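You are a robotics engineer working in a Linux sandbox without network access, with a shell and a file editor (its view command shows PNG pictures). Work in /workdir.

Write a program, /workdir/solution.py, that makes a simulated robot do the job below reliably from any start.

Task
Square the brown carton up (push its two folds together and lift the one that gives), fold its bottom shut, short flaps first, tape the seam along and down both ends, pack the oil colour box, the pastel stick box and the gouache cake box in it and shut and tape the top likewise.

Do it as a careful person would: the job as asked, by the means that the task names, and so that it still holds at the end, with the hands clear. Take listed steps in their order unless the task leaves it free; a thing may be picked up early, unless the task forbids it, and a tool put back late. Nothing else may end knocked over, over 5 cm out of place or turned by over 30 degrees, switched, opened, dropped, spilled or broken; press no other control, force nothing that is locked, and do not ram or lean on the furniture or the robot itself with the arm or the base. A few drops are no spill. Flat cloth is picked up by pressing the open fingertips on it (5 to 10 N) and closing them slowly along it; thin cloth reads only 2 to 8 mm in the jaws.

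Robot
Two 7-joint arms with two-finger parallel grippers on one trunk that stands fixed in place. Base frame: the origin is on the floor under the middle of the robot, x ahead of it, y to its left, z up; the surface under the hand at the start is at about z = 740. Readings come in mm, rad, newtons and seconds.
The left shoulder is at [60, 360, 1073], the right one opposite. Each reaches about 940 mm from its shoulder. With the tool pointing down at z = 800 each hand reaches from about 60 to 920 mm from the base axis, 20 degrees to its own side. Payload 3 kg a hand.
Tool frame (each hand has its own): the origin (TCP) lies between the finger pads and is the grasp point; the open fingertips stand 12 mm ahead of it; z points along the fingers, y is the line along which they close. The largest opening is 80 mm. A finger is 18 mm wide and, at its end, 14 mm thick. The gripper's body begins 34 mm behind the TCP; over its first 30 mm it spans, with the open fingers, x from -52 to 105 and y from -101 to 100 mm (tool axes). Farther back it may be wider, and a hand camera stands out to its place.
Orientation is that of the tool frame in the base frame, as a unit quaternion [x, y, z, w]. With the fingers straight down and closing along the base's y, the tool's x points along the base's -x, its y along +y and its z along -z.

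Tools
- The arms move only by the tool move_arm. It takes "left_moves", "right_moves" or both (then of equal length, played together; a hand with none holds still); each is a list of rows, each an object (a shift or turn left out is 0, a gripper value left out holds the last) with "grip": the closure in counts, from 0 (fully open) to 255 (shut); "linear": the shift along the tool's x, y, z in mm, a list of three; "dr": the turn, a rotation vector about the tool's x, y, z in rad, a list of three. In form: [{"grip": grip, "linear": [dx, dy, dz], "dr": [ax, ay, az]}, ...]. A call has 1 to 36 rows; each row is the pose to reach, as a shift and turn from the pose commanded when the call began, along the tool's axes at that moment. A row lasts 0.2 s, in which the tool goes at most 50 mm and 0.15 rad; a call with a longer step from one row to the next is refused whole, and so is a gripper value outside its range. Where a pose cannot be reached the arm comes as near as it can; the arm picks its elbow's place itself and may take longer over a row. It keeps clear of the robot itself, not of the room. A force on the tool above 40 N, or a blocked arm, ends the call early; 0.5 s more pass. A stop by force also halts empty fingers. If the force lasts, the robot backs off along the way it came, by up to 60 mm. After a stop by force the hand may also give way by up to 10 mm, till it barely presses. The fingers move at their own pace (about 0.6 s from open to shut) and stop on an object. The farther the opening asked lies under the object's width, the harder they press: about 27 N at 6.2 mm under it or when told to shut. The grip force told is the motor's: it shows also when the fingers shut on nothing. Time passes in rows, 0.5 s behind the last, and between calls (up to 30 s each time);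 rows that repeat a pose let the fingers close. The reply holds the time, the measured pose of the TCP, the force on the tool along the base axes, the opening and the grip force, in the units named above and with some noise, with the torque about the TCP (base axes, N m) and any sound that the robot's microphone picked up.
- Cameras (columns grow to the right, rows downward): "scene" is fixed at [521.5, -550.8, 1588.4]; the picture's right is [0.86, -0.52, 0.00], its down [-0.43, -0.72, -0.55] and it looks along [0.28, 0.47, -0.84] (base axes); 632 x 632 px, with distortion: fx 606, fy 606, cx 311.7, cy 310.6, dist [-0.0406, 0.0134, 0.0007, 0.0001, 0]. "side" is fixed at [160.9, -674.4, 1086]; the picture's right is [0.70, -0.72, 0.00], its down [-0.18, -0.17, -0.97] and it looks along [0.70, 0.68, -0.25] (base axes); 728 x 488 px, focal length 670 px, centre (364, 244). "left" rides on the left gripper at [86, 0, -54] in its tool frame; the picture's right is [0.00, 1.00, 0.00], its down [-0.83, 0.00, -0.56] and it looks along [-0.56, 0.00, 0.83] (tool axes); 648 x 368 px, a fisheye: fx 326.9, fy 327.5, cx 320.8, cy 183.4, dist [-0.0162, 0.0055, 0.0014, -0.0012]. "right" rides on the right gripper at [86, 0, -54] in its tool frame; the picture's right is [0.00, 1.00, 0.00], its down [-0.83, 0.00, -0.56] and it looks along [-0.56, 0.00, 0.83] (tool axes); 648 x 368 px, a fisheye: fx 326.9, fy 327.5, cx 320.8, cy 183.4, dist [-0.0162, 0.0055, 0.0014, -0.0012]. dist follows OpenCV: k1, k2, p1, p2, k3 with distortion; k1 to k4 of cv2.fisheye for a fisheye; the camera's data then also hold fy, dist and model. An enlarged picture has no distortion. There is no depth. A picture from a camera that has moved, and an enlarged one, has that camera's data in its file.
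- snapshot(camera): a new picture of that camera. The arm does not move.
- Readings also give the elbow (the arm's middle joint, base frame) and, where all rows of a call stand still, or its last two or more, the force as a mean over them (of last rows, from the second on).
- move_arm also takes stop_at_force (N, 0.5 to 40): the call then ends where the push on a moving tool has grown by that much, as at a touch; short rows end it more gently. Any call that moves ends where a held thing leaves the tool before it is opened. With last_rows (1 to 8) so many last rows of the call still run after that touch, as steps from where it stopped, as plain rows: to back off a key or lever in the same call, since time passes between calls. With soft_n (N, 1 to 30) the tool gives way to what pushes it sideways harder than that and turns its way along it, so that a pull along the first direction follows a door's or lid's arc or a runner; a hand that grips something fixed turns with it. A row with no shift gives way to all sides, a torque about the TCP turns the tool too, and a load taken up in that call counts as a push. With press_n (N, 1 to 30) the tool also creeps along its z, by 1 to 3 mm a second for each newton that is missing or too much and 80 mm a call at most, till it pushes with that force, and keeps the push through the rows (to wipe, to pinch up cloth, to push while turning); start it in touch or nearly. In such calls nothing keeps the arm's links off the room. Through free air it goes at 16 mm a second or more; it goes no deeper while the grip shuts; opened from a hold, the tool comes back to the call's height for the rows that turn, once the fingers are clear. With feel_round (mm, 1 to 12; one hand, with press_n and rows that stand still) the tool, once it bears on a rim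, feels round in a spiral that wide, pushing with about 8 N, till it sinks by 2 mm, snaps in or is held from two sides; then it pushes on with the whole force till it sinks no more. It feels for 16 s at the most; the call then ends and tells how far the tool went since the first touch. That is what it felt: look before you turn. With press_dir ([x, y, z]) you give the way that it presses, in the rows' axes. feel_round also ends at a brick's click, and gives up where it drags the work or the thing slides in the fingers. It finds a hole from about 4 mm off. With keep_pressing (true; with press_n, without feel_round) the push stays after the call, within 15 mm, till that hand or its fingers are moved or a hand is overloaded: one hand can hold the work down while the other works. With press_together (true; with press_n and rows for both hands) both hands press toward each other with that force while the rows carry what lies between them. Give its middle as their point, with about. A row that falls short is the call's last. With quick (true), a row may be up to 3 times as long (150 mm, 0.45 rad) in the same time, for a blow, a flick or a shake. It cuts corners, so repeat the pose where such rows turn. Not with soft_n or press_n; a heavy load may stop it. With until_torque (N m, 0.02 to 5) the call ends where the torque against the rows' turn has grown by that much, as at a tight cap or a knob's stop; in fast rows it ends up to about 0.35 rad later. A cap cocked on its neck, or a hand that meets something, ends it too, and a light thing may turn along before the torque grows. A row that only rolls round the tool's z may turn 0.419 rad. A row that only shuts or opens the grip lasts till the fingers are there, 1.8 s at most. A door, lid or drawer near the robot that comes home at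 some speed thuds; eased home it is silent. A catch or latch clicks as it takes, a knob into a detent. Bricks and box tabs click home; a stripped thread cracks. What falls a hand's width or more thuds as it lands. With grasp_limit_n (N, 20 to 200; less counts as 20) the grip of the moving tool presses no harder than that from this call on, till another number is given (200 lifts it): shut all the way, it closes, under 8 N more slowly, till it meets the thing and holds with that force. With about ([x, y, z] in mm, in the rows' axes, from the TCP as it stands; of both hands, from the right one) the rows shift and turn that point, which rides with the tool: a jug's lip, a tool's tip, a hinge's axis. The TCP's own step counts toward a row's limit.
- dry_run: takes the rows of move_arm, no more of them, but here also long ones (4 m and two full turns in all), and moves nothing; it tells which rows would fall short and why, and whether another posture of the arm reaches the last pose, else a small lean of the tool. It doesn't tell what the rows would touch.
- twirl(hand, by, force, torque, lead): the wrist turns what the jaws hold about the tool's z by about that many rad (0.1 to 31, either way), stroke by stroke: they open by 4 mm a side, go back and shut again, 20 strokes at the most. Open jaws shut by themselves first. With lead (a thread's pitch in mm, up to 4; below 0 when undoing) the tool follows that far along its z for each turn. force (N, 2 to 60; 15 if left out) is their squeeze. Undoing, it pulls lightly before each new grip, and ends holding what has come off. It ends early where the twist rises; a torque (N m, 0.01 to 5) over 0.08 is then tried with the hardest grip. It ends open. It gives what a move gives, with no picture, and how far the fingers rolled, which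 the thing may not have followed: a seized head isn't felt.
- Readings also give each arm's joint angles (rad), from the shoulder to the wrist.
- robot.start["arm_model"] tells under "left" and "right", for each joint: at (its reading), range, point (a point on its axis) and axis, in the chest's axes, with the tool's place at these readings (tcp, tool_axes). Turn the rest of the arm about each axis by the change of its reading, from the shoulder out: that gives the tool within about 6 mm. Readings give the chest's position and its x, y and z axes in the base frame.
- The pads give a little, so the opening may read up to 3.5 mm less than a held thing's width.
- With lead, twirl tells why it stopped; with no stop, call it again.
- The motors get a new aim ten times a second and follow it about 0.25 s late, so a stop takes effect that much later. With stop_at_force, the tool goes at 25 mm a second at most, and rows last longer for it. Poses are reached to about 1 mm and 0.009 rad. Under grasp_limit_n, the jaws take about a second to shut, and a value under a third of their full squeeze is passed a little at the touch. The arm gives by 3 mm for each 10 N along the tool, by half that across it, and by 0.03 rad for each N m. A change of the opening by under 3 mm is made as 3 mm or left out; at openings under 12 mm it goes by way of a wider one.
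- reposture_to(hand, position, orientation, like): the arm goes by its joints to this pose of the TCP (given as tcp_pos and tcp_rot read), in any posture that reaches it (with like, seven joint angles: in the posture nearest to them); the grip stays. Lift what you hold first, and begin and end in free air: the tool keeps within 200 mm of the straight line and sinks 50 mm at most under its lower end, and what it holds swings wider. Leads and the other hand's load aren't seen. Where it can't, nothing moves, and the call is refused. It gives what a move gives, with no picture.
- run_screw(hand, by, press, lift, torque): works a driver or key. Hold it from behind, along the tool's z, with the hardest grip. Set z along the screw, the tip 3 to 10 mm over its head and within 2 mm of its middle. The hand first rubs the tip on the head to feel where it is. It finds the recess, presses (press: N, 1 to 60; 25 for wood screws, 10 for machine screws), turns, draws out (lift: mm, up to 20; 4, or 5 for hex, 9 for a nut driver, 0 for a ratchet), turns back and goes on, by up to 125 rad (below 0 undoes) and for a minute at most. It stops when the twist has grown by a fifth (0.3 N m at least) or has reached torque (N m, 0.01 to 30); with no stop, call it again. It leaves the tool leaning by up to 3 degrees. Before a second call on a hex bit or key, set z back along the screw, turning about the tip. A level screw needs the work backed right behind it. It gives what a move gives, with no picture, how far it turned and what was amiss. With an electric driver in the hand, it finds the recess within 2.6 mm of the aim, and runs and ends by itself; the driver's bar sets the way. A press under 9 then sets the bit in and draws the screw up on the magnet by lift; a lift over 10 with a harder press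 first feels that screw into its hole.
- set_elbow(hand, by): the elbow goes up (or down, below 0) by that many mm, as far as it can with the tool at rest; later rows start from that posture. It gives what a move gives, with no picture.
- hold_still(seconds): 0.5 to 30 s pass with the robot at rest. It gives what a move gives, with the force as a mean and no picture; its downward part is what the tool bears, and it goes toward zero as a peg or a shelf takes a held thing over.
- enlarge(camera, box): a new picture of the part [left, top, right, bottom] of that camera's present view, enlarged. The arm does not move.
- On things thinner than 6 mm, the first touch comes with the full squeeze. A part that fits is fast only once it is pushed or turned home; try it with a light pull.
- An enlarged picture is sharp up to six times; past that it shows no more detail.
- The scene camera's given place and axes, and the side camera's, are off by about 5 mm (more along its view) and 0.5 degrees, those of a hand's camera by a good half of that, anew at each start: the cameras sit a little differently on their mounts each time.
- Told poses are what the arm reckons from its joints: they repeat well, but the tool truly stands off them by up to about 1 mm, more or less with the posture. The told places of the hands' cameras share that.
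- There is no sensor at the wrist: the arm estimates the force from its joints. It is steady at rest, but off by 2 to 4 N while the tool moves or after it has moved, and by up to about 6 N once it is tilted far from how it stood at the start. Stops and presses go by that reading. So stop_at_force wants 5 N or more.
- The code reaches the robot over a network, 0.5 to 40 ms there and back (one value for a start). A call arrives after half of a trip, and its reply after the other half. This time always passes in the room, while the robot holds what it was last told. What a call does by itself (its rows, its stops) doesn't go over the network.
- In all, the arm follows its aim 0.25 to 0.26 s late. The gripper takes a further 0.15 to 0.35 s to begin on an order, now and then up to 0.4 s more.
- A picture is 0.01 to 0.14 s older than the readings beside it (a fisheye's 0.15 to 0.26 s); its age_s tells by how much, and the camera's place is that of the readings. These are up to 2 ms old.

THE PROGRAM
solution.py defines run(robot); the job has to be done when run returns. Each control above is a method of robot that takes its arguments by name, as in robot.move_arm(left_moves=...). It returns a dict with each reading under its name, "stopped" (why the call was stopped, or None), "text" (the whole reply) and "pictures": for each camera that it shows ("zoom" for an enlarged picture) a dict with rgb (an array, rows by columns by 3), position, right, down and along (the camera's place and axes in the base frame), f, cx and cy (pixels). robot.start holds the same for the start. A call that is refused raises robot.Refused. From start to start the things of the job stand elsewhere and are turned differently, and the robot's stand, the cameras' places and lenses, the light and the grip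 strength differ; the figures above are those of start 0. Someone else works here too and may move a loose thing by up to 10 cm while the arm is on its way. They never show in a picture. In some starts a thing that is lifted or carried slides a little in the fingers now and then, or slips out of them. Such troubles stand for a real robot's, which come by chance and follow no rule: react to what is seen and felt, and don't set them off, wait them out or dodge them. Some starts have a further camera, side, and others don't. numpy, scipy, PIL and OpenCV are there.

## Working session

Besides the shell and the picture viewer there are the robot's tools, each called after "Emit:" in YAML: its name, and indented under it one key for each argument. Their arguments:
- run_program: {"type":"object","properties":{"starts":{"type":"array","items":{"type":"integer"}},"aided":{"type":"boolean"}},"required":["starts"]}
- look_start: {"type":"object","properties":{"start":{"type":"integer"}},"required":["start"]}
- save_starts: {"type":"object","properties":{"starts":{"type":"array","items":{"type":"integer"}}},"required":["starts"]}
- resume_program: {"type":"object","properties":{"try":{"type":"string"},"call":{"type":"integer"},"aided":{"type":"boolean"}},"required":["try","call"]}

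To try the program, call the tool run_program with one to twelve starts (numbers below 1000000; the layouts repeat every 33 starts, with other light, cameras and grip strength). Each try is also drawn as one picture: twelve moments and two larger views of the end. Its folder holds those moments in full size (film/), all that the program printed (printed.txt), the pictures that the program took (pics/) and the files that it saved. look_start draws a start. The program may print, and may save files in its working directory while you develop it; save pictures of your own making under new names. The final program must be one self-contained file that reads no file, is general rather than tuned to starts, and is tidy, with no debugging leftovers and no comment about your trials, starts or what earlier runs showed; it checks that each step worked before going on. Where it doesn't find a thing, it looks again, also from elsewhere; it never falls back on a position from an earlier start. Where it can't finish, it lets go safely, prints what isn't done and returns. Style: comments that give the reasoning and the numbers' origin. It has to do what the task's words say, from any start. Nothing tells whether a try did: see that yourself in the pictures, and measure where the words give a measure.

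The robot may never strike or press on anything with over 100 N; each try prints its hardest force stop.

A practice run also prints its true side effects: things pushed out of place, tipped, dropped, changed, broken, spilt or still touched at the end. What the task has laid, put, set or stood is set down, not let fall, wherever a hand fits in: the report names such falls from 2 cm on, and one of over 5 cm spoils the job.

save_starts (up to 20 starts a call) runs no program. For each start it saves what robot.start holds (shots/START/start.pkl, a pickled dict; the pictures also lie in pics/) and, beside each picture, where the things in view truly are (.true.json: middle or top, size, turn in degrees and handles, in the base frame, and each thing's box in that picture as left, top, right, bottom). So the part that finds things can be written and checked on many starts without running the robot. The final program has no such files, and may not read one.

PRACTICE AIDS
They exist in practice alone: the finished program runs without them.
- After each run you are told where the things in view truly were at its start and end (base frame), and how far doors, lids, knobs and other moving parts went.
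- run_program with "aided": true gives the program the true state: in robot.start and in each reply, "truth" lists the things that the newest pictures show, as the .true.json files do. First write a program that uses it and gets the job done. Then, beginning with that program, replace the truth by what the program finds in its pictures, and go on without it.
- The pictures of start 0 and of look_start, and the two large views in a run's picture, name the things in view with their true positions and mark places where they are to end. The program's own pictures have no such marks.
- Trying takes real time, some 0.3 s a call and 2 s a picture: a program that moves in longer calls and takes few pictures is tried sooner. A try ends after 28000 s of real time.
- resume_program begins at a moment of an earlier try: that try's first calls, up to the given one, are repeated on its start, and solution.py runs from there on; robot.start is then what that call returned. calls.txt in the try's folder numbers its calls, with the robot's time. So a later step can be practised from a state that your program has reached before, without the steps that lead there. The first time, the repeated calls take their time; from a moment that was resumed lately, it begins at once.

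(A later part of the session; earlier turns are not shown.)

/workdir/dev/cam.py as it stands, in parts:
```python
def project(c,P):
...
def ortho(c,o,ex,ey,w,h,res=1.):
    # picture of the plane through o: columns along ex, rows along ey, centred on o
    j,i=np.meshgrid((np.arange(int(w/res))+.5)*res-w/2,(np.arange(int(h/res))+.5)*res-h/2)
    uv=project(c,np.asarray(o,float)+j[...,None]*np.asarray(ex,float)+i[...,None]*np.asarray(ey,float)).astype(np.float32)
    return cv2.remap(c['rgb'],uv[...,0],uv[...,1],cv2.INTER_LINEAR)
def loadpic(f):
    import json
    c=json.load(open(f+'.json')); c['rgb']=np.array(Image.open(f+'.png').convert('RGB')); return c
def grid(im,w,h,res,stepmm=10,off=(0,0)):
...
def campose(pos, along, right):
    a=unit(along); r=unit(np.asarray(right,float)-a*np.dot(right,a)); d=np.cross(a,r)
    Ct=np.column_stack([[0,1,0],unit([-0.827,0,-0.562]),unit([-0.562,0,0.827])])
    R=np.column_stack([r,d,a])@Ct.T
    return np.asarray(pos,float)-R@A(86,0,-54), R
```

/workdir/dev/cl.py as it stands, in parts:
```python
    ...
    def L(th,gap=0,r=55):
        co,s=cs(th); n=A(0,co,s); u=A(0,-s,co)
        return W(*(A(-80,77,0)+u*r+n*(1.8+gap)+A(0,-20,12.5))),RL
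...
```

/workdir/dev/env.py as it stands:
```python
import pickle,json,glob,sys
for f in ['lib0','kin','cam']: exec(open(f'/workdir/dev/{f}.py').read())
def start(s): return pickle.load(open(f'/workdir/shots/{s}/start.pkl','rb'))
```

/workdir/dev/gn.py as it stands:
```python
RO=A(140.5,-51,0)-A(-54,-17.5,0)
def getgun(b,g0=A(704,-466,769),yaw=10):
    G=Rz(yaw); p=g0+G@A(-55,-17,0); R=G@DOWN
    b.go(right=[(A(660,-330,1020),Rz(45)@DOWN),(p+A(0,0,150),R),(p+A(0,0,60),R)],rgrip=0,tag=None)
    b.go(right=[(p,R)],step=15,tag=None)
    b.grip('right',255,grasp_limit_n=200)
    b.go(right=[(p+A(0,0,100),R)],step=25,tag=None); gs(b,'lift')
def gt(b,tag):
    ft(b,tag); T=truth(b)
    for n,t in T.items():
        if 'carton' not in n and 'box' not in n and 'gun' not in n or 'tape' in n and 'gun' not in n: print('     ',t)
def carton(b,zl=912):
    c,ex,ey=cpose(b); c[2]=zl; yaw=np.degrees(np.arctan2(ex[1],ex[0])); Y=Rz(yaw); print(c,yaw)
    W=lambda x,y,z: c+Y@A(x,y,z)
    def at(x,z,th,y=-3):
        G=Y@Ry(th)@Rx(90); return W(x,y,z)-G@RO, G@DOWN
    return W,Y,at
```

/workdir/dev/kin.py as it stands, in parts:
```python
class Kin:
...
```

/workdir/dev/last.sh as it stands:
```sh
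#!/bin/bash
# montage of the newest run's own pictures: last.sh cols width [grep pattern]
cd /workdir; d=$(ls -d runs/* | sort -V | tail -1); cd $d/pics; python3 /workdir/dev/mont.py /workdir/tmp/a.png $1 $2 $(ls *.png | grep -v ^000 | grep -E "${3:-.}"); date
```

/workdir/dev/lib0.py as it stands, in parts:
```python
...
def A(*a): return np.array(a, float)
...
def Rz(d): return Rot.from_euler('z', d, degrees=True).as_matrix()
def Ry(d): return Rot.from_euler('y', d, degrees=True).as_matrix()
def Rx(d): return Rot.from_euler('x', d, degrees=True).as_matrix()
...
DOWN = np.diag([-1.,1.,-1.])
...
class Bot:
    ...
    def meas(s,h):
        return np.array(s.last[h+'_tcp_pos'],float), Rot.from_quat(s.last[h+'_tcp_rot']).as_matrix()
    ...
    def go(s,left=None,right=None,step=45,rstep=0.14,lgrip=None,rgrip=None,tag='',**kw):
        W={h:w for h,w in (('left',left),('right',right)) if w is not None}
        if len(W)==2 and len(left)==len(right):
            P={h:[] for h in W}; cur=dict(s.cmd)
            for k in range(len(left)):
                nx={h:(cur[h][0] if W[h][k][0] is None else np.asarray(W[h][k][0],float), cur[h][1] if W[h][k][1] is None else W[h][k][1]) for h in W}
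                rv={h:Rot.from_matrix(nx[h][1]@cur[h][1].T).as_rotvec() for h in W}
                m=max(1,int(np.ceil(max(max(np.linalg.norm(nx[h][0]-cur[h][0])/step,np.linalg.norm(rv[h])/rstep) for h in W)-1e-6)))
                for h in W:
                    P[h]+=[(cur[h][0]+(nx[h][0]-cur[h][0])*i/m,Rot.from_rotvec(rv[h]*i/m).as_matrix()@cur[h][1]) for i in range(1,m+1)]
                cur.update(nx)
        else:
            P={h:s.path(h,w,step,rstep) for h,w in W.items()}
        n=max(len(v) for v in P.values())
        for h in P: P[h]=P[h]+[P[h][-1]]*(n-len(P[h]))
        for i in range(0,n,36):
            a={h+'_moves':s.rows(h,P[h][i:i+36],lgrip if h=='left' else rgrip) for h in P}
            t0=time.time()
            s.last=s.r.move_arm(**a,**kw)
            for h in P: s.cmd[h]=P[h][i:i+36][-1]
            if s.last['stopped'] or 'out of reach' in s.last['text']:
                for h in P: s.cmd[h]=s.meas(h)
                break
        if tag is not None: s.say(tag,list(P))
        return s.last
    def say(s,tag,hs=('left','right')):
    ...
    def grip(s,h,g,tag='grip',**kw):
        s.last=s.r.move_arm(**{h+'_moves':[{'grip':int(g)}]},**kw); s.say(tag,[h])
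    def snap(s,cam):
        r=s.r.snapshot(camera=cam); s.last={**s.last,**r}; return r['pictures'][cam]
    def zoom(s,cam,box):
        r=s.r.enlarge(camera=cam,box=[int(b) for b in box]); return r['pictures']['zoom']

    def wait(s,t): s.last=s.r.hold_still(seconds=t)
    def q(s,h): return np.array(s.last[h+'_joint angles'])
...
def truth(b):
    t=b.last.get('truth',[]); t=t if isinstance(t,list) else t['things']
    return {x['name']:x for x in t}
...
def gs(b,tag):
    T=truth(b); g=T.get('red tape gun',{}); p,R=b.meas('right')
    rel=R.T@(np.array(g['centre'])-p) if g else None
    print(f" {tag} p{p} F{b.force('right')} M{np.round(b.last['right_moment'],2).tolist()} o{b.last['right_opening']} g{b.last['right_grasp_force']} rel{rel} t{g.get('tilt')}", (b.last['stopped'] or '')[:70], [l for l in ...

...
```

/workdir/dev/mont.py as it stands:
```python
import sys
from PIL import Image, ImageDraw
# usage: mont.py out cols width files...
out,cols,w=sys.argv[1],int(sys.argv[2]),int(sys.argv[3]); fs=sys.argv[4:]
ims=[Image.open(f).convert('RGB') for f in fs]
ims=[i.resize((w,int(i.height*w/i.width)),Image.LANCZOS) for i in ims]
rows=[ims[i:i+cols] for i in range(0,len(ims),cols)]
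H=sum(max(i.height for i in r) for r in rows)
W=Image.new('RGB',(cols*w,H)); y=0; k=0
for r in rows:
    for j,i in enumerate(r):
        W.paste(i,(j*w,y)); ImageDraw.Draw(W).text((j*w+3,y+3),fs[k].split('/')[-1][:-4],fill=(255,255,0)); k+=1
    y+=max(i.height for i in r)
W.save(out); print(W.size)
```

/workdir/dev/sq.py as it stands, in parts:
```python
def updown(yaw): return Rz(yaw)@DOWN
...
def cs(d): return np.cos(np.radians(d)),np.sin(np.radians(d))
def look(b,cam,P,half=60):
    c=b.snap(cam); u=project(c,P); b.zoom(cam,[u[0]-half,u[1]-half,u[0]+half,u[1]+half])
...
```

View /workdir/tmp/a.png

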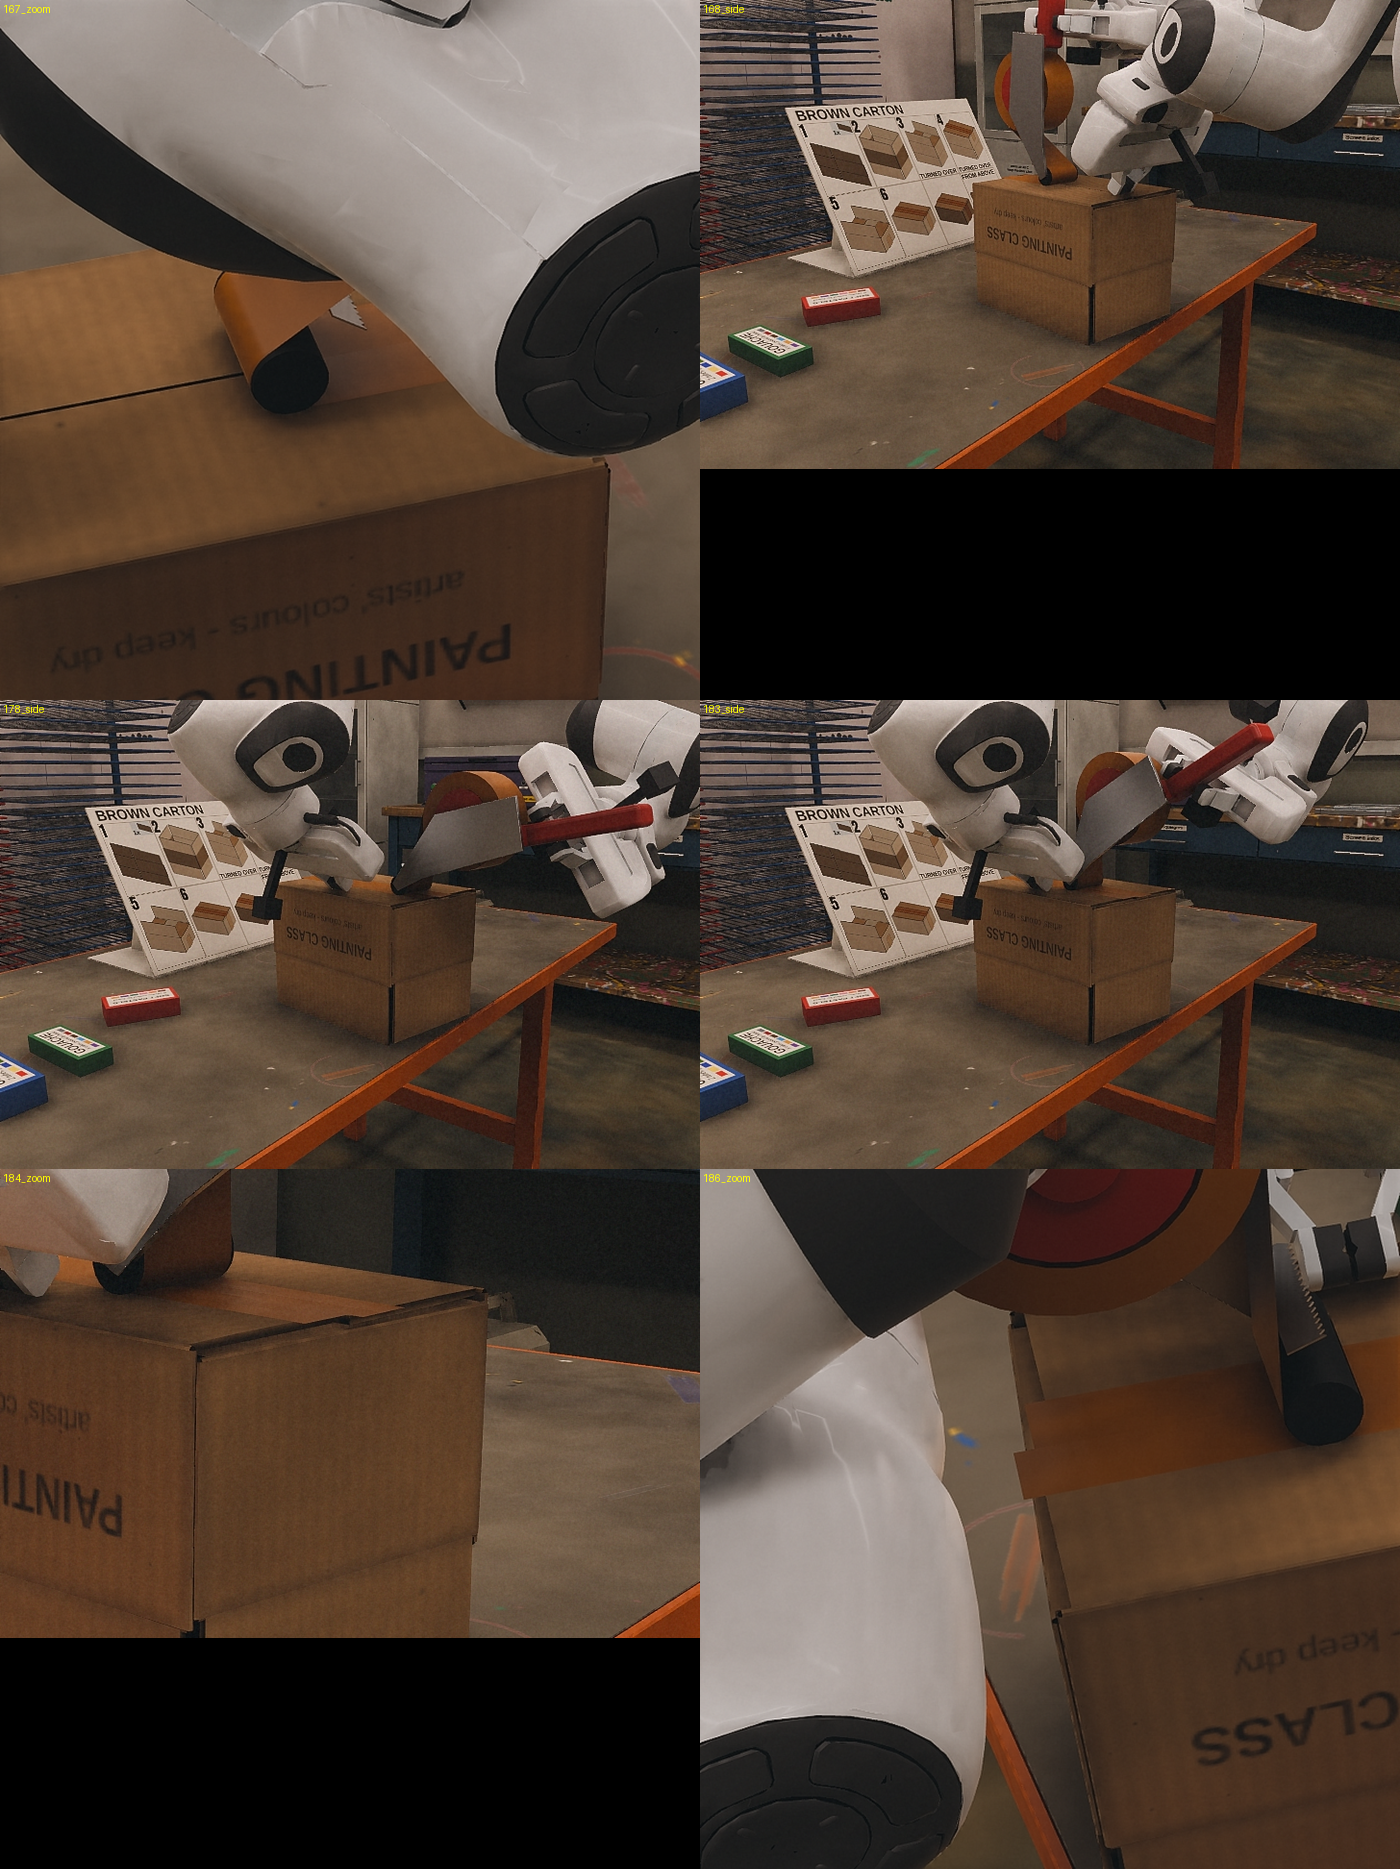

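```bash
cd /workdir; python3 - <<'EOF'
s=open('dev/lib0.py').read()
s=s.replace("""        s.n=0
""","""        s.n=0
        import pickle
        try: L=pickle.load(open('/workdir/tmp/cmd.pkl','rb'))
        except Exception: L=[]
        s.log=L[-3000:]
        for t,m,c in L[::-1]:
            if abs(t-s.last['t'])<3 and all(np.linalg.norm(m[h]-s.cmd[h][0])<1.5 for h in m): s.cmd=dict(c); print('cmd restored'); break
    def keep(s):
        import pickle
        s.log.append((s.last['t'],{h:s.meas(h)[0] for h in s.cmd},dict(s.cmd))); pickle.dump(s.log,open('/workdir/tmp/cmd.pkl','wb'))
""")
s=s.replace("""        if tag is not None: s.say(tag,list(P))
""","""        s.keep()
        if tag is not None: s.say(tag,list(P))
""")
s=s.replace("def wait(s,t): s.last=s.r.hold_still(seconds=t)","def wait(s,t): s.last=s.r.hold_still(seconds=t); s.keep()")
s=s.replace("s.say(tag,[h])\n    def snap","s.keep(); s.say(tag,[h])\n    def snap")
open('dev/lib0.py','w').write(s)
s=open('dev/gn.py').read()
s+='''
def give(th,F):
    a=np.radians(th+9.8); t=A(np.sin(a),np.cos(a))
    return 0.3*F+1.16*t*(t@F)
def rolled(at,x,z,th,n,N=6,drag=3):
    # n: direction of the surface normal (deg; 0 = +x, 90 = up)
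    c,s=cs(n); F=N*A(c,s)+drag*A(s,-c); p=A(x,z)+12*A(c,s)-give(th,F)
    return at(p[0],p[1],th)
def gp(b,W,Y):
    g=truth(b).get('red tape gun'); p,R=b.meas('right')
    print('     roller by hand',Y.T@(p+R@DOWN@RO-W(0,0,0)),'rel',R.T@(A(*g['centre'])-p) if g else None,'open',b.last['right_opening'])
'''
open('dev/gn.py','w').write(s)
EOF
cat > dev/e1.py <<'EOF'
def run(robot):
    b=Bot(robot); b.snap('side'); b.snap('scene')
    W,Y,at=carton(b)
    b.cmd['right']=at(20,9,85); b.cmd['left']=(b.cmd['left'][0]-A(0,0,6),b.cmd['left'][1])
    b.go(right=[rolled(at,-20,1.8,85,90)],step=8,tag=None); gt(b,'top'); gp(b,W,Y)
    p,R=b.cmd['left']
    RL=Y@Rx(-45)@updown(-90)
    S=lambda z:(W(0,56,z)-RL[:,2]*12.5-RL[:,0]*9,RL)
    b.go(left=[(p+A(-10,0,30),R)],tag=None); gt(b,'let go')
    b.go(left=[(W(-110,130,90),Y@Rx(-25)@updown(-45)),(W(0,110,60),RL),S(12)],tag=None)
    b.go(left=[S(-3)],step=6,tag=None); gt(b,'side hold')
    b.go(right=[rolled(at,-60,1.8,60,90),rolled(at,-100,1.8,35,90)],step=10,rstep=0.06,tag=None); gt(b,'end'); gp(b,W,Y)
    b.go(right=[rolled(at,-113.4,1.8,35,n) for n in (90,120,150,180)],step=4,tag=None); gt(b,'round'); gp(b,W,Y)
    b.go(right=[rolled(at,-113.4,-20,35,180)],step=8,tag=None); gt(b,'down'); gp(b,W,Y)
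    b.go(right=[rolled(at,-113.4,-60,35,180)],step=8,tag=None); gt(b,'down'); gp(b,W,Y); look(b,'side',W(-110,0,-30),70)
    for th in (45,52,59,66):
        b.go(right=[rolled(at,-113.4-max(0,-12.5*cs(th)[0]+26*cs(th)[1]-12),-60,th,180,4,0)],step=8,rstep=0.04,tag=None); gt(b,f'th{th}')
    look(b,'side',W(-110,0,-30),70)
EOF
dev/mk.sh dev/lib0.py dev/kin.py dev/cam.py dev/sq.py dev/cl.py dev/gn.py dev/e1.py
```

```text
(no output)
```

Emit:
resume_program:
  try: "031_start23"
  call: 130
  aided: true

```text
start 23: the program ran to its end; ended at 193 s after 18 calls; force stops 0; side effects: cp carton front bottom is still touched; cp gun is still touched; picture: runs/033_start23/film.png
truly, at the start (base frame, mm): brown carton middle [675.0, -85.0, 742.0], turned -90.0 degrees; oil colour box middle [626.0, 223.0, 755.0], turned 42.0 degrees; brown carton inside top [633.0, -85.0, 818.0], turned -90.0 degrees; pastel stick box middle [867.0, 157.0, 753.0], turned 64.0 degrees; gouache cake box middle [730.0, 188.0, 751.0], turned -84.0 degrees; brown carton back bottom flap middle [589.0, -235.0, 751.0], turned to 0.0 degrees (shut 90.0, open 0.0); brown carton front bottom flap middle [589.0, -85.0, 742.0], turned to 0.0 degrees (shut 90.0, open 0.0); brown carton back wall middle [675.0, -235.0, 751.0], turned to 178.0 degrees (shut 90.0, open 0.0); brown carton right bottom flap middle [593.0, -270.0, 744.0], turned to -0.0 degrees (shut 90.0, open 0.0); brown carton left bottom flap middle [593.0, -50.0, 748.0], turned to 0.0 degrees (shut 90.0, open 0.0); brown carton right wall middle [675.0, -270.0, 744.0], turned to 2.0 degrees (shut 90.0, open 0.0); brown carton left wall middle [675.0, -50.0, 748.0], turned to 2.0 degrees (shut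 90.0, open 0.0); brown carton back top flap middle [761.0, -235.0, 751.0], turned to 0.0 degrees (shut 90.0, open 0.0); brown carton front top flap middle [761.0, -85.0, 742.0], turned to 0.0 degrees (shut 90.0, open 0.0); brown carton right top flap middle [757.0, -270.0, 744.0], turned to -0.0 degrees (shut 90.0, open 0.0); brown carton left top flap middle [757.0, -50.0, 748.0], turned to 0.0 degrees (shut 90.0, open 0.0)
truly, at the end (base frame, mm): brown carton middle [650.0, 27.0, 864.0], turned 175.0 degrees; oil colour box middle [800.0, 385.0, 755.0], turned 0.0 degrees; brown carton inside top [644.0, -49.0, 906.0], turned 175.0 degrees; pastel stick box middle [867.0, 157.0, 753.0], turned 64.0 degrees; gouache cake box middle [817.0, 289.0, 751.0], turned 0.0 degrees; brown carton front bottom flap middle [647.0, -11.0, 912.0], turned to 90.3 degrees (shut 90.0, open 0.0); red tape gun middle [491.0, -28.0, 1005.0], turned -9.0 degrees; brown carton right bottom flap middle [567.0, -44.0, 908.0], turned to 90.0 degrees (shut 90.0, open 0.0); brown carton left bottom flap middle [714.0, -54.0, 908.0], turned to 90.0 degrees (shut 90.0, open 0.0); brown carton back bottom flap middle [634.0, -87.0, 912.0], turned to 90.3 degrees (shut 90.0, open 0.0); brown carton right wall middle [529.0, -39.0, 864.0], turned to 87.5 degrees (shut 90.0, open 0.0); brown carton left wall middle [752.0, -59.0, 864.0], turned to 87.5 degrees (shut 90.0, open 0.0); brown carton back wall middle [631.0, -125.0, 864.0], turned to 92.5 degrees (shut 90.0, open 0.0); brown carton front top flap middle [650.0, 28.0, 778.0], turned to -0.3 degrees (shut 90.0, open 0.0); brown carton right top flap middle [529.0, -39.0, 782.0], turned to 0.1 degrees (shut 90.0, open 0.0); brown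 carton left top flap middle [752.0, -59.0, 782.0], turned to 0.1 degrees (shut 90.0, open 0.0)
truly, parts that move: brown carton back bottom flap turns from 90 (shut) to 0 (open) degrees: 0 at the start, 0 to 90.3 on the way, 90.3 at the end; brown carton front bottom flap turns from 90 (shut) to 0 (open) degrees: 0 at the start, 0 to 90.3 on the way, 90.3 at the end; brown carton back wall turns from 90 (shut) to 0 (open) degrees: 178 at the start, 92.5 to 178 on the way, 92.5 at the end; brown carton right bottom flap turns from 90 (shut) to 0 (open) degrees: -0 at the start, -0 to 90 on the way, 90 at the end; brown carton left bottom flap turns from 90 (shut) to 0 (open) degrees: 0 at the start, 0 to 90 on the way, 90 at the end; brown carton right wall turns from 90 (shut) to 0 (open) degrees: 2 at the start, 2 to 87.5 on the way, 87.5 at the end; brown carton left wall turns from 90 (shut) to 0 (open) degrees: 2 at the start, 2 to 87.5 on the way, 87.5 at the end; brown carton back top flap turns from 90 (shut) to 0 (open) degrees: 0 at the start, 0 to 1.7 on the way, 0.1 at the end
[631.5 -51.5 912. ] -8.74616226255521
 top L[542.3 -35.4 928.6]F[ 0.7  1.8 16.3] R[ 623.7  -53.6 1122.5]F[ 4.8 -1.6  6.9] C[646  24 864] y171.0 t90 phi88 bot r90 l90 b90 f90 top 0 nan 2 0  heard: rip
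     roller by hand [-23.6  -2.7  13.8] rel [-53.2  17.3   3.8] open 22.0
 let go L[531.9 -34.4 951.2]F[-0.4 -0.2  0. ] R[ 624.2  -53.6 1122.5]F[ 4.9 -1.2  7.9] C[646  25 864] y171.0 t90 phi88 bot r90 l90 b90 f90 top 0 nan 1 1 
 side hold L[639.7   7.1 928.8]F[-3.4  1.7 13.3] R[ 623.6  -53.5 1122.5]F[ 3.4 -1.7  7.8] C[646  25 864] y171.0 t90 phi88 bot r90 l90 b90 f90 top 0 0 nan 1 
 end L[639.9   7.6 928.8]F[-3.5  2.6 13.4] R[ 388.   -17.4 1059. ]F[ 4.4 -0.5  6.1] C[646  26 864] y171.0 t90 phi87 bot r90 l90 b90 f90 top 0 0 nan 1  heard: rip, rip, rip
     roller by hand [-102.1   -3.1   11.8] rel [-53.5  18.6   4.7] open 22.0
 round L[641.1   7.9 929. ]F[-1.   1.6 13.4] R[ 370.5  -14.5 1054.5]F[-0.9 -0.8  4.4] C[647  26 864] y172.0 t90 phi87 bot r90 l90 b90 f90 top 0 0 nan 1 
     roller by hand [-124.1   -2.     2.9] rel [-54.   17.9   4.5] open 22.0
 down L[641.4   7.8 929. ]F[ 0.2  1.5 12.9] R[ 370.6  -15.  1030.8]F[-0.9 -0.4  0.8] C[648  26 864] y172.0 t90 phi87 bot r90 l90 b90 f90 top 0 0 nan 1  heard: rip
     roller by hand [-126.    -2.5  -22.9] rel [-53.9  18.5   4. ] open 22.0
 down L[641.5   7.8 929. ]F[-0.3  1.9 13.6] R[371.4 -14.7 991.9]F[-1.9 -0.5  1.3] C[648  26 864] y172.0 t90 phi87 bot r90 l90 b90 f90 top 0 0 nan 1 
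     roller by hand [-125.3   -2.1  -61.8] rel [-53.9  17.1   3.6] open 22.0
 th45 L[641.6   7.8 929. ]F[ 0.6  1.5 12.8] R[ 398.1  -18.5 1015.2]F[-3.1 -0.1 -0.5] C[648  25 864] y172.0 t90 phi88 bot r90 lnan b90 f90 top 0 0 1 1 
 th52 L[642.6   8.  928.8]F[ 3.4  0.8 12.1] R[ 417.1  -21.6 1029.3]F[-5.6  0.9  3. ] C[649  26 864] y172.0 t90 phi88 bot r90 lnan b90 f90 top 0 0 1 1  heard: snap
 th59 L[643.2   8.6 929.1]F[ 5.9  1.  11. ] R[ 434.4  -23.4 1039.5]F[-10.5   0.9   6.2] C[649  26 864] y173.0 t90 phi88 bot r90 lnan b90 f90 top 0 0 0 1 
 th66 L[643.4   9.  929.1]F[ 6.7  1.5 10.6] R[ 454.   -26.3 1048.3]F[-14.4   2.2  11.8] C[650  27 864] y175.0 t90 phi88 bot r90 lnan b90 f90 top 0 0 0 -0
```

```bash
cd /workdir; d=$(ls -d runs/* | sort -V | tail -1); python3 dev/mont.py tmp/a.png 2 700 $(ls $d/pics/*zoom.png | tail -2)
```

```text
(1400, 469)
```

View /workdir/tmp/a.png

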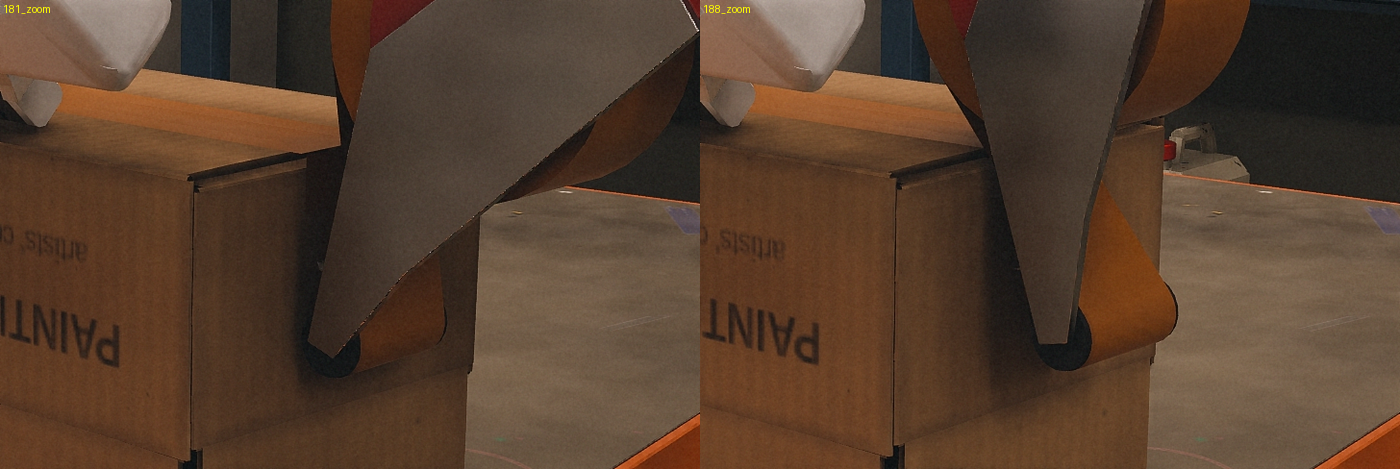

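```bash
cd /workdir; tail -9 runs/033_start23/calls.txt
cat >> dev/gn.py <<'EOF'
def putgun(b,g0=A(704,-466,769),yaw=10):
    G=Rz(yaw); p=g0+G@A(-55,-17,3); R=G@DOWN
    b.go(right=[(A(520,-330,1020),Rx(45)@DOWN),(p+A(0,0,120),R),(p+A(0,0,25),R)],tag=None)
    b.go(right=[(p-A(0,0,1),R)],step=8,tag=None); gs(b,'down')
    b.grip('right',0)
    b.go(right=[(p+A(0,0,150),R)],tag=None)
EOF
cat > dev/e1.py <<'EOF'
def run(robot):
    b=Bot(robot); b.snap('side'); b.snap('scene')
    W,Y,at=carton(b)
    b.go(right=[at(-170,-50,45),at(-170,60,30)],step=20,tag=None); gt(b,'away')
    p,R=b.cmd['left']
    b.go(left=[(p-R[:,2]*100,R),(A(560,250,1050),DOWN)],tag=None); gt(b,'free')
    look(b,'side',W(-90,0,-30),80)
    putgun(b)
    b.go(right=[campose(W(260,-60,90),Y@A(-150,60,-130),Y@A(0.3,1,0))],tag='view'); b.snap('right')
    look(b,'scene',W(0,0,-30),110)
    look(b,'scene',A(900,-280,880),110)
EOF
dev/mk.sh dev/lib0.py dev/kin.py dev/cam.py dev/sq.py dev/cl.py dev/gn.py dev/e1.py
```

```text
140 187.8 s move_arm
141 187.8 s snapshot
142 187.8 s enlarge
143 189.3 s move_arm
144 190.7 s move_arm
145 192.0 s move_arm
146 193.3 s move_arm
147 193.3 s snapshot
148 193.3 s enlarge
```

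Emit:
resume_program:
  try: "033_start23"
  call: 144
  aided: true

```text
start 23: the program ran to its end; ended at 208 s after 16 calls; force stops 0; side effects: none; picture: runs/034_start23/film.png
truly, at the start (base frame, mm): brown carton middle [675.0, -85.0, 742.0], turned -90.0 degrees; oil colour box middle [626.0, 223.0, 755.0], turned 42.0 degrees; brown carton inside top [633.0, -85.0, 818.0], turned -90.0 degrees; pastel stick box middle [867.0, 157.0, 753.0], turned 64.0 degrees; gouache cake box middle [730.0, 188.0, 751.0], turned -84.0 degrees; brown carton back bottom flap middle [589.0, -235.0, 751.0], turned to 0.0 degrees (shut 90.0, open 0.0); brown carton front bottom flap middle [589.0, -85.0, 742.0], turned to 0.0 degrees (shut 90.0, open 0.0); brown carton back wall middle [675.0, -235.0, 751.0], turned to 178.0 degrees (shut 90.0, open 0.0); brown carton right bottom flap middle [593.0, -270.0, 744.0], turned to -0.0 degrees (shut 90.0, open 0.0); brown carton left bottom flap middle [593.0, -50.0, 748.0], turned to 0.0 degrees (shut 90.0, open 0.0); brown carton right wall middle [675.0, -270.0, 744.0], turned to 2.0 degrees (shut 90.0, open 0.0); brown carton left wall middle [675.0, -50.0, 748.0], turned to 2.0 degrees (shut 90.0, open 0.0); brown carton back top flap middle [761.0, -235.0, 751.0], turned to 0.0 degrees (shut 90.0, open 0.0); brown carton front top flap middle [761.0, -85.0, 742.0], turned to 0.0 degrees (shut 90.0, open 0.0); brown carton right top flap middle [757.0, -270.0, 744.0], turned to -0.0 degrees (shut 90.0, open 0.0); brown carton left top flap middle [757.0, -50.0, 748.0], turned to 0.0 degrees (shut 90.0, open 0.0)
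truly, at the end (base frame, mm): brown carton middle [647.0, 30.0, 864.0], turned 172.0 degrees; oil colour box middle [800.0, 385.0, 755.0], turned 0.0 degrees; brown carton inside top [636.0, -46.0, 906.0], turned 172.0 degrees; pastel stick box middle [867.0, 157.0, 753.0], turned 64.0 degrees; gouache cake box middle [817.0, 289.0, 751.0], turned 0.0 degrees; red tape gun middle [704.0, -466.0, 769.0], turned 10.0 degrees; brown carton back wall middle [620.0, -122.0, 864.0], turned to 92.5 degrees (shut 90.0, open 0.0); brown carton back bottom flap middle [625.0, -84.0, 912.0], turned to 90.3 degrees (shut 90.0, open 0.0); brown carton back top flap middle [620.0, -121.0, 778.0], turned to 0.7 degrees (shut 90.0, open 0.0); brown carton left wall middle [744.0, -61.0, 864.0], turned to 87.5 degrees (shut 90.0, open 0.0); brown carton left bottom flap middle [706.0, -54.0, 908.0], turned to 90.0 degrees (shut 90.0, open 0.0); brown carton front bottom flap middle [642.0, -8.0, 912.0], turned to 90.3 degrees (shut 90.0, open 0.0); brown carton left top flap middle [744.0, -61.0, 782.0], turned to 0.1 degrees (shut 90.0, open 0.0); brown carton right bottom flap middle [560.0, -38.0, 908.0], turned to 90.0 degrees (shut 90.0, open 0.0); brown carton right wall middle [522.0, -31.0, 864.0], turned to 87.5 degrees (shut 90.0, open 0.0); brown carton front top flap middle [646.0, 29.0, 778.0], turned to 1.8 degrees (shut 90.0, open 0.0)
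truly, parts that move: brown carton back bottom flap turns from 90 (shut) to 0 (open) degrees: 0 at the start, 0 to 90.3 on the way, 90.3 at the end; brown carton front bottom flap turns from 90 (shut) to 0 (open) degrees: 0 at the start, 0 to 90.3 on the way, 90.3 at the end; brown carton back wall turns from 90 (shut) to 0 (open) degrees: 178 at the start, 92.5 to 178 on the way, 92.5 at the end; brown carton right bottom flap turns from 90 (shut) to 0 (open) degrees: -0 at the start, -0 to 90 on the way, 90 at the end; brown carton left bottom flap turns from 90 (shut) to 0 (open) degrees: 0 at the start, 0 to 90 on the way, 90 at the end; brown carton right wall turns from 90 (shut) to 0 (open) degrees: 2 at the start, 2 to 87.5 on the way, 87.5 at the end; brown carton left wall turns from 90 (shut) to 0 (open) degrees: 2 at the start, 2 to 87.5 on the way, 87.5 at the end; brown carton back top flap turns from 90 (shut) to 0 (open) degrees: 0 at the start, 0 to 1.7 on the way, 0.7 at the end
cmd restored
[635.5 -49.5 912. ] -7.696051722016571
 away L[642.3   8.1 928.9]F[ 3.3  1.3 11.8] R[ 316.4   -9.8 1098.4]F[ 1.5  0.5 -1.2] C[649  26 864] y172.0 t90 phi88 bot r90 l90 b90 f90 top 0 0 nan 1 
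 free L[ 559.7  250.7 1050.1]F[ 1.1 -1.1  1.2] R[ 316.8  -10.1 1098.3]F[2.2 0.9 0.5] C[647  30 864] y172.0 t90 phi88 bot r90 l90 b90 f90 top 0 nan nan 2 
 down p[ 653.7 -492.   772.5] F[-1.8  3.6  5. ] M[-0.57, 0.25, 0.13] o22.0 g43.0 rel[-54.   17.    3.9] t0  
[204.6] grip | r p[ 653.6 -492.4  772.9] e[ 0.8 -0.1  1.9] a0.4 F[-0.6  2.9  0.8] o80.2
[207.9] view | r p[ 732.1 -336.1  917. ] e[0. 0. 0.] a0.0 F[ 0.2 -0.7  1.5] o80.2 // right hand out of reach, approached as far as the arm can: row 6 (row 6: the arm is stretched; short by 36.0 mm and 0.14 rad)
```

```bash
cd /workdir; dev/last.sh 2 700 "zoom|right"
```

```text
(1400, 1169)
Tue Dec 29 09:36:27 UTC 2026
```

View /workdir/tmp/a.png

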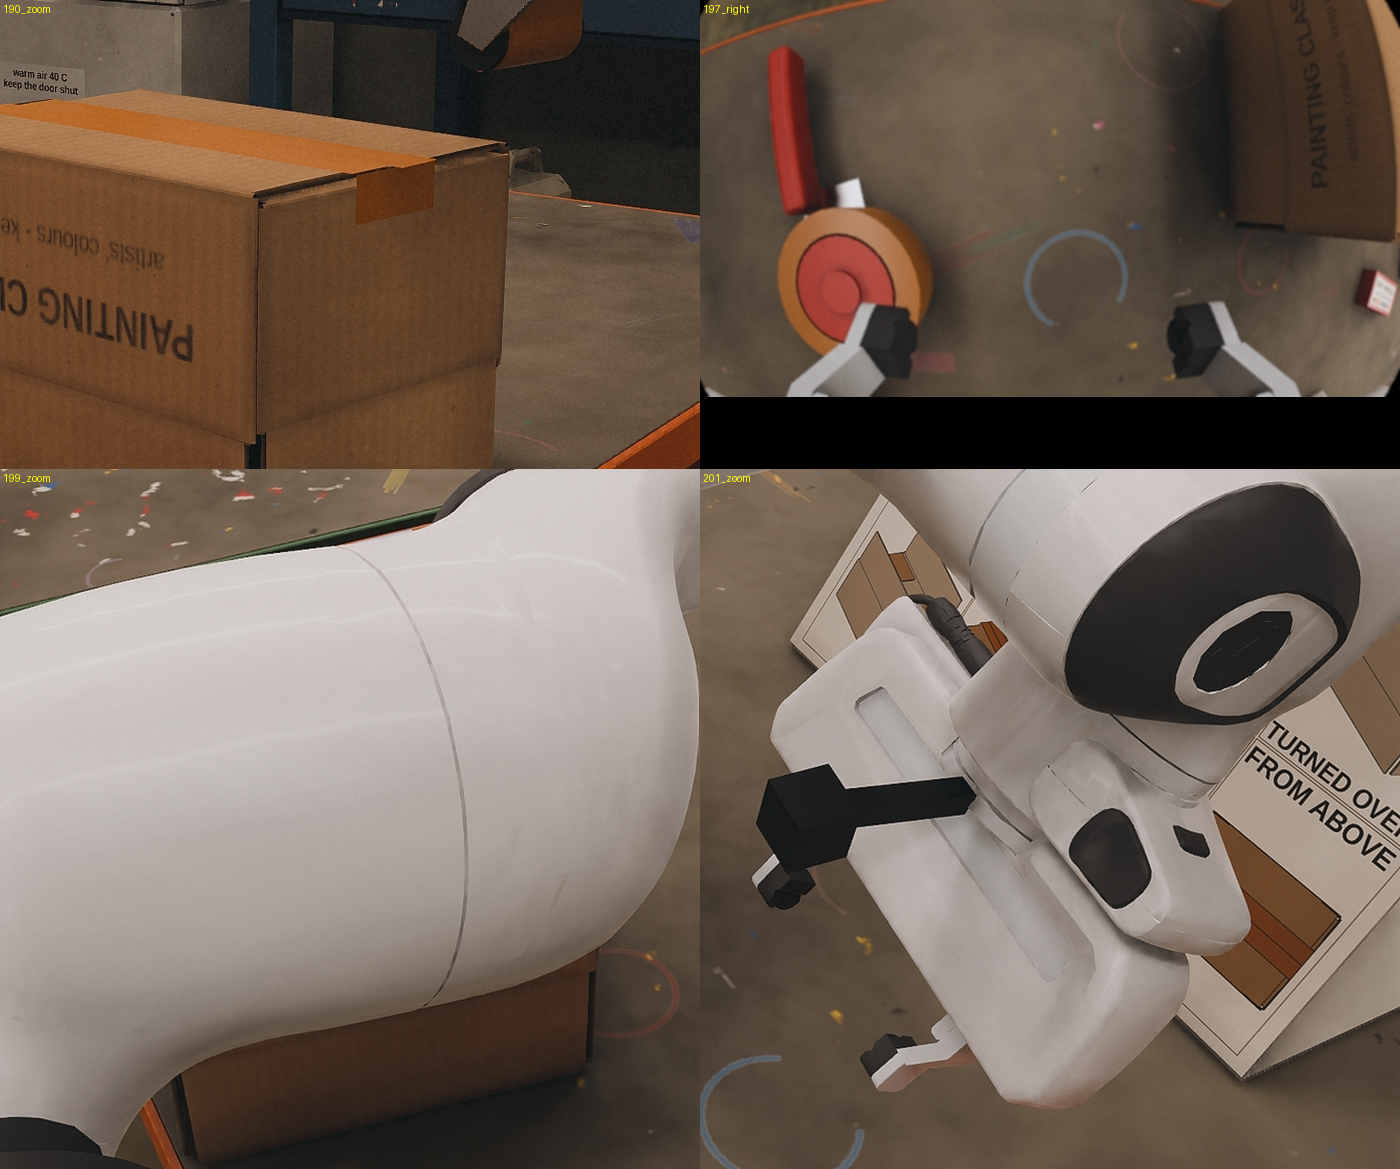

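```bash
cd /workdir; cat > tmp/t.py <<'EOF'
exec(open('/workdir/dev/env.py').read())
c=loadpic('runs/034_start23/pics/190_zoom')
Y=Rz(-8); C=A(633.5,-46,912)
o=ortho(c,C+Y@A(-113.4,0,-40),-Y[:,1],A(0,0,-1),180,120,0.25)
o=grid(o,180,120,0.25,10,(0,40))
Image.fromarray(o).save('tmp/m0.png')
EOF
python3 tmp/t.py; cat > dev/e1.py <<'EOF'
def run(robot):
    b=Bot(robot)
    b.go(right=[(A(500,-450,1050),DOWN)],left=[(A(500,400,1050),DOWN)])
    c=b.snap('side'); b.zoom('side',[90,95,300,290])
    c=b.snap('scene'); u=project(c,A(930,-250,870)); b.zoom('scene',[u[0]-130,u[1]-130,u[0]+130,u[1]+130])
    W,Y,at=carton(b)
    K=Kin(robot.start,'right')
    p,R=campose(W(190,-130,60),Y@A(-77,130,-100),Y@A(-1,0,0))
    b.go(right=[(A(640,-330,1000),Rx(30)@updown(0)),(A(790,-190,1000),Ry(-10)@Rx(30)@updown(100))],tag='view'); b.snap('right')
EOF
dev/mk.sh dev/lib0.py dev/kin.py dev/cam.py dev/sq.py dev/cl.py dev/gn.py dev/e1.py; tail -3 runs/034_start23/calls.txt
```

```text
158 208.0 s enlarge
159 208.0 s snapshot
160 208.0 s enlarge
```

Emit:
resume_program:
  try: "034_start23"
  call: 160
  aided: true

```text
start 23: the program crashed; ended at 211 s after 5 calls; force stops 0; side effects: none; picture: runs/035_start23/film.png
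truly, at the start (base frame, mm): brown carton middle [675.0, -85.0, 742.0], turned -90.0 degrees; oil colour box middle [626.0, 223.0, 755.0], turned 42.0 degrees; brown carton inside top [633.0, -85.0, 818.0], turned -90.0 degrees; pastel stick box middle [867.0, 157.0, 753.0], turned 64.0 degrees; gouache cake box middle [730.0, 188.0, 751.0], turned -84.0 degrees; brown carton back bottom flap middle [589.0, -235.0, 751.0], turned to 0.0 degrees (shut 90.0, open 0.0); brown carton front bottom flap middle [589.0, -85.0, 742.0], turned to 0.0 degrees (shut 90.0, open 0.0); brown carton back wall middle [675.0, -235.0, 751.0], turned to 178.0 degrees (shut 90.0, open 0.0); brown carton right bottom flap middle [593.0, -270.0, 744.0], turned to -0.0 degrees (shut 90.0, open 0.0); brown carton left bottom flap middle [593.0, -50.0, 748.0], turned to 0.0 degrees (shut 90.0, open 0.0); brown carton right wall middle [675.0, -270.0, 744.0], turned to 2.0 degrees (shut 90.0, open 0.0); brown carton left wall middle [675.0, -50.0, 748.0], turned to 2.0 degrees (shut 90.0, open 0.0); brown carton back top flap middle [761.0, -235.0, 751.0], turned to 0.0 degrees (shut 90.0, open 0.0); brown carton front top flap middle [761.0, -85.0, 742.0], turned to 0.0 degrees (shut 90.0, open 0.0); brown carton right top flap middle [757.0, -270.0, 744.0], turned to -0.0 degrees (shut 90.0, open 0.0); brown carton left top flap middle [757.0, -50.0, 748.0], turned to 0.0 degrees (shut 90.0, open 0.0)
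truly, at the end (base frame, mm): brown carton middle [647.0, 30.0, 864.0], turned 172.0 degrees; oil colour box middle [800.0, 385.0, 755.0], turned 0.0 degrees; brown carton inside top [636.0, -46.0, 906.0], turned 172.0 degrees; pastel stick box middle [867.0, 157.0, 753.0], turned 64.0 degrees; gouache cake box middle [817.0, 289.0, 751.0], turned 0.0 degrees; red tape gun middle [704.0, -466.0, 769.0], turned 10.0 degrees; brown carton back wall middle [620.0, -122.0, 864.0], turned to 92.5 degrees (shut 90.0, open 0.0); brown carton back bottom flap middle [625.0, -84.0, 912.0], turned to 90.3 degrees (shut 90.0, open 0.0); brown carton right bottom flap middle [560.0, -38.0, 908.0], turned to 90.0 degrees (shut 90.0, open 0.0); brown carton back top flap middle [620.0, -121.0, 778.0], turned to 0.7 degrees (shut 90.0, open 0.0)
truly, parts that move: brown carton back bottom flap turns from 90 (shut) to 0 (open) degrees: 0 at the start, 0 to 90.3 on the way, 90.3 at the end; brown carton front bottom flap turns from 90 (shut) to 0 (open) degrees: 0 at the start, 0 to 90.3 on the way, 90.3 at the end; brown carton back wall turns from 90 (shut) to 0 (open) degrees: 178 at the start, 92.5 to 178 on the way, 92.5 at the end; brown carton right bottom flap turns from 90 (shut) to 0 (open) degrees: -0 at the start, -0 to 90 on the way, 90 at the end; brown carton left bottom flap turns from 90 (shut) to 0 (open) degrees: 0 at the start, 0 to 90 on the way, 90 at the end; brown carton right wall turns from 90 (shut) to 0 (open) degrees: 2 at the start, 2 to 87.5 on the way, 87.5 at the end; brown carton left wall turns from 90 (shut) to 0 (open) degrees: 2 at the start, 2 to 87.5 on the way, 87.5 at the end; brown carton back top flap turns from 90 (shut) to 0 (open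) degrees: 0 at the start, 0 to 0.7 on the way, 0.7 at the end
cmd restored
[211.3]  | l p[ 499.5  400.4 1050.2] e[-0.5  0.4  0.2] a0.3 F[0.8 0.1 1.2] o2.3 | r p[ 500.4 -449.7 1050.4] e[0.4 0.3 0.4] a0.4 F[-1.8  2.5  1.1] o80.2
Traceback (most recent call last):
  File "solution.py", line 309, in run
    W,Y,at=carton(b)
           ~~~~~~^^^
  File "solution.py", line 282, in carton
    c,ex,ey=cpose(b); c[2]=zl; yaw=np.degrees(np.arctan2(ex[1],ex[0])); Y=Rz(yaw); print(c,yaw)
            ~~~~~^^^
  File "solution.py", line 220, in cpose
    r=A(*T['brown carton right wall']['centre']); l=A(*T['brown carton left wall']['centre'])
         ~^^^^^^^^^^^^^^^^^^^^^^^^^^^
KeyError: 'brown carton right wall'
```

```bash
cd /workdir; d=$(ls -d runs/* | sort -V | tail -1); python3 dev/mont.py tmp/a.png 2 750 tmp/m0.png $(ls $d/pics/*right.png | tail -1) $(ls $d/pics/*zoom.png | tail -2)
```

```text
(1500, 1252)ls: cannot access 'runs/035_start23/pics/*right.png': No such file or directory
```

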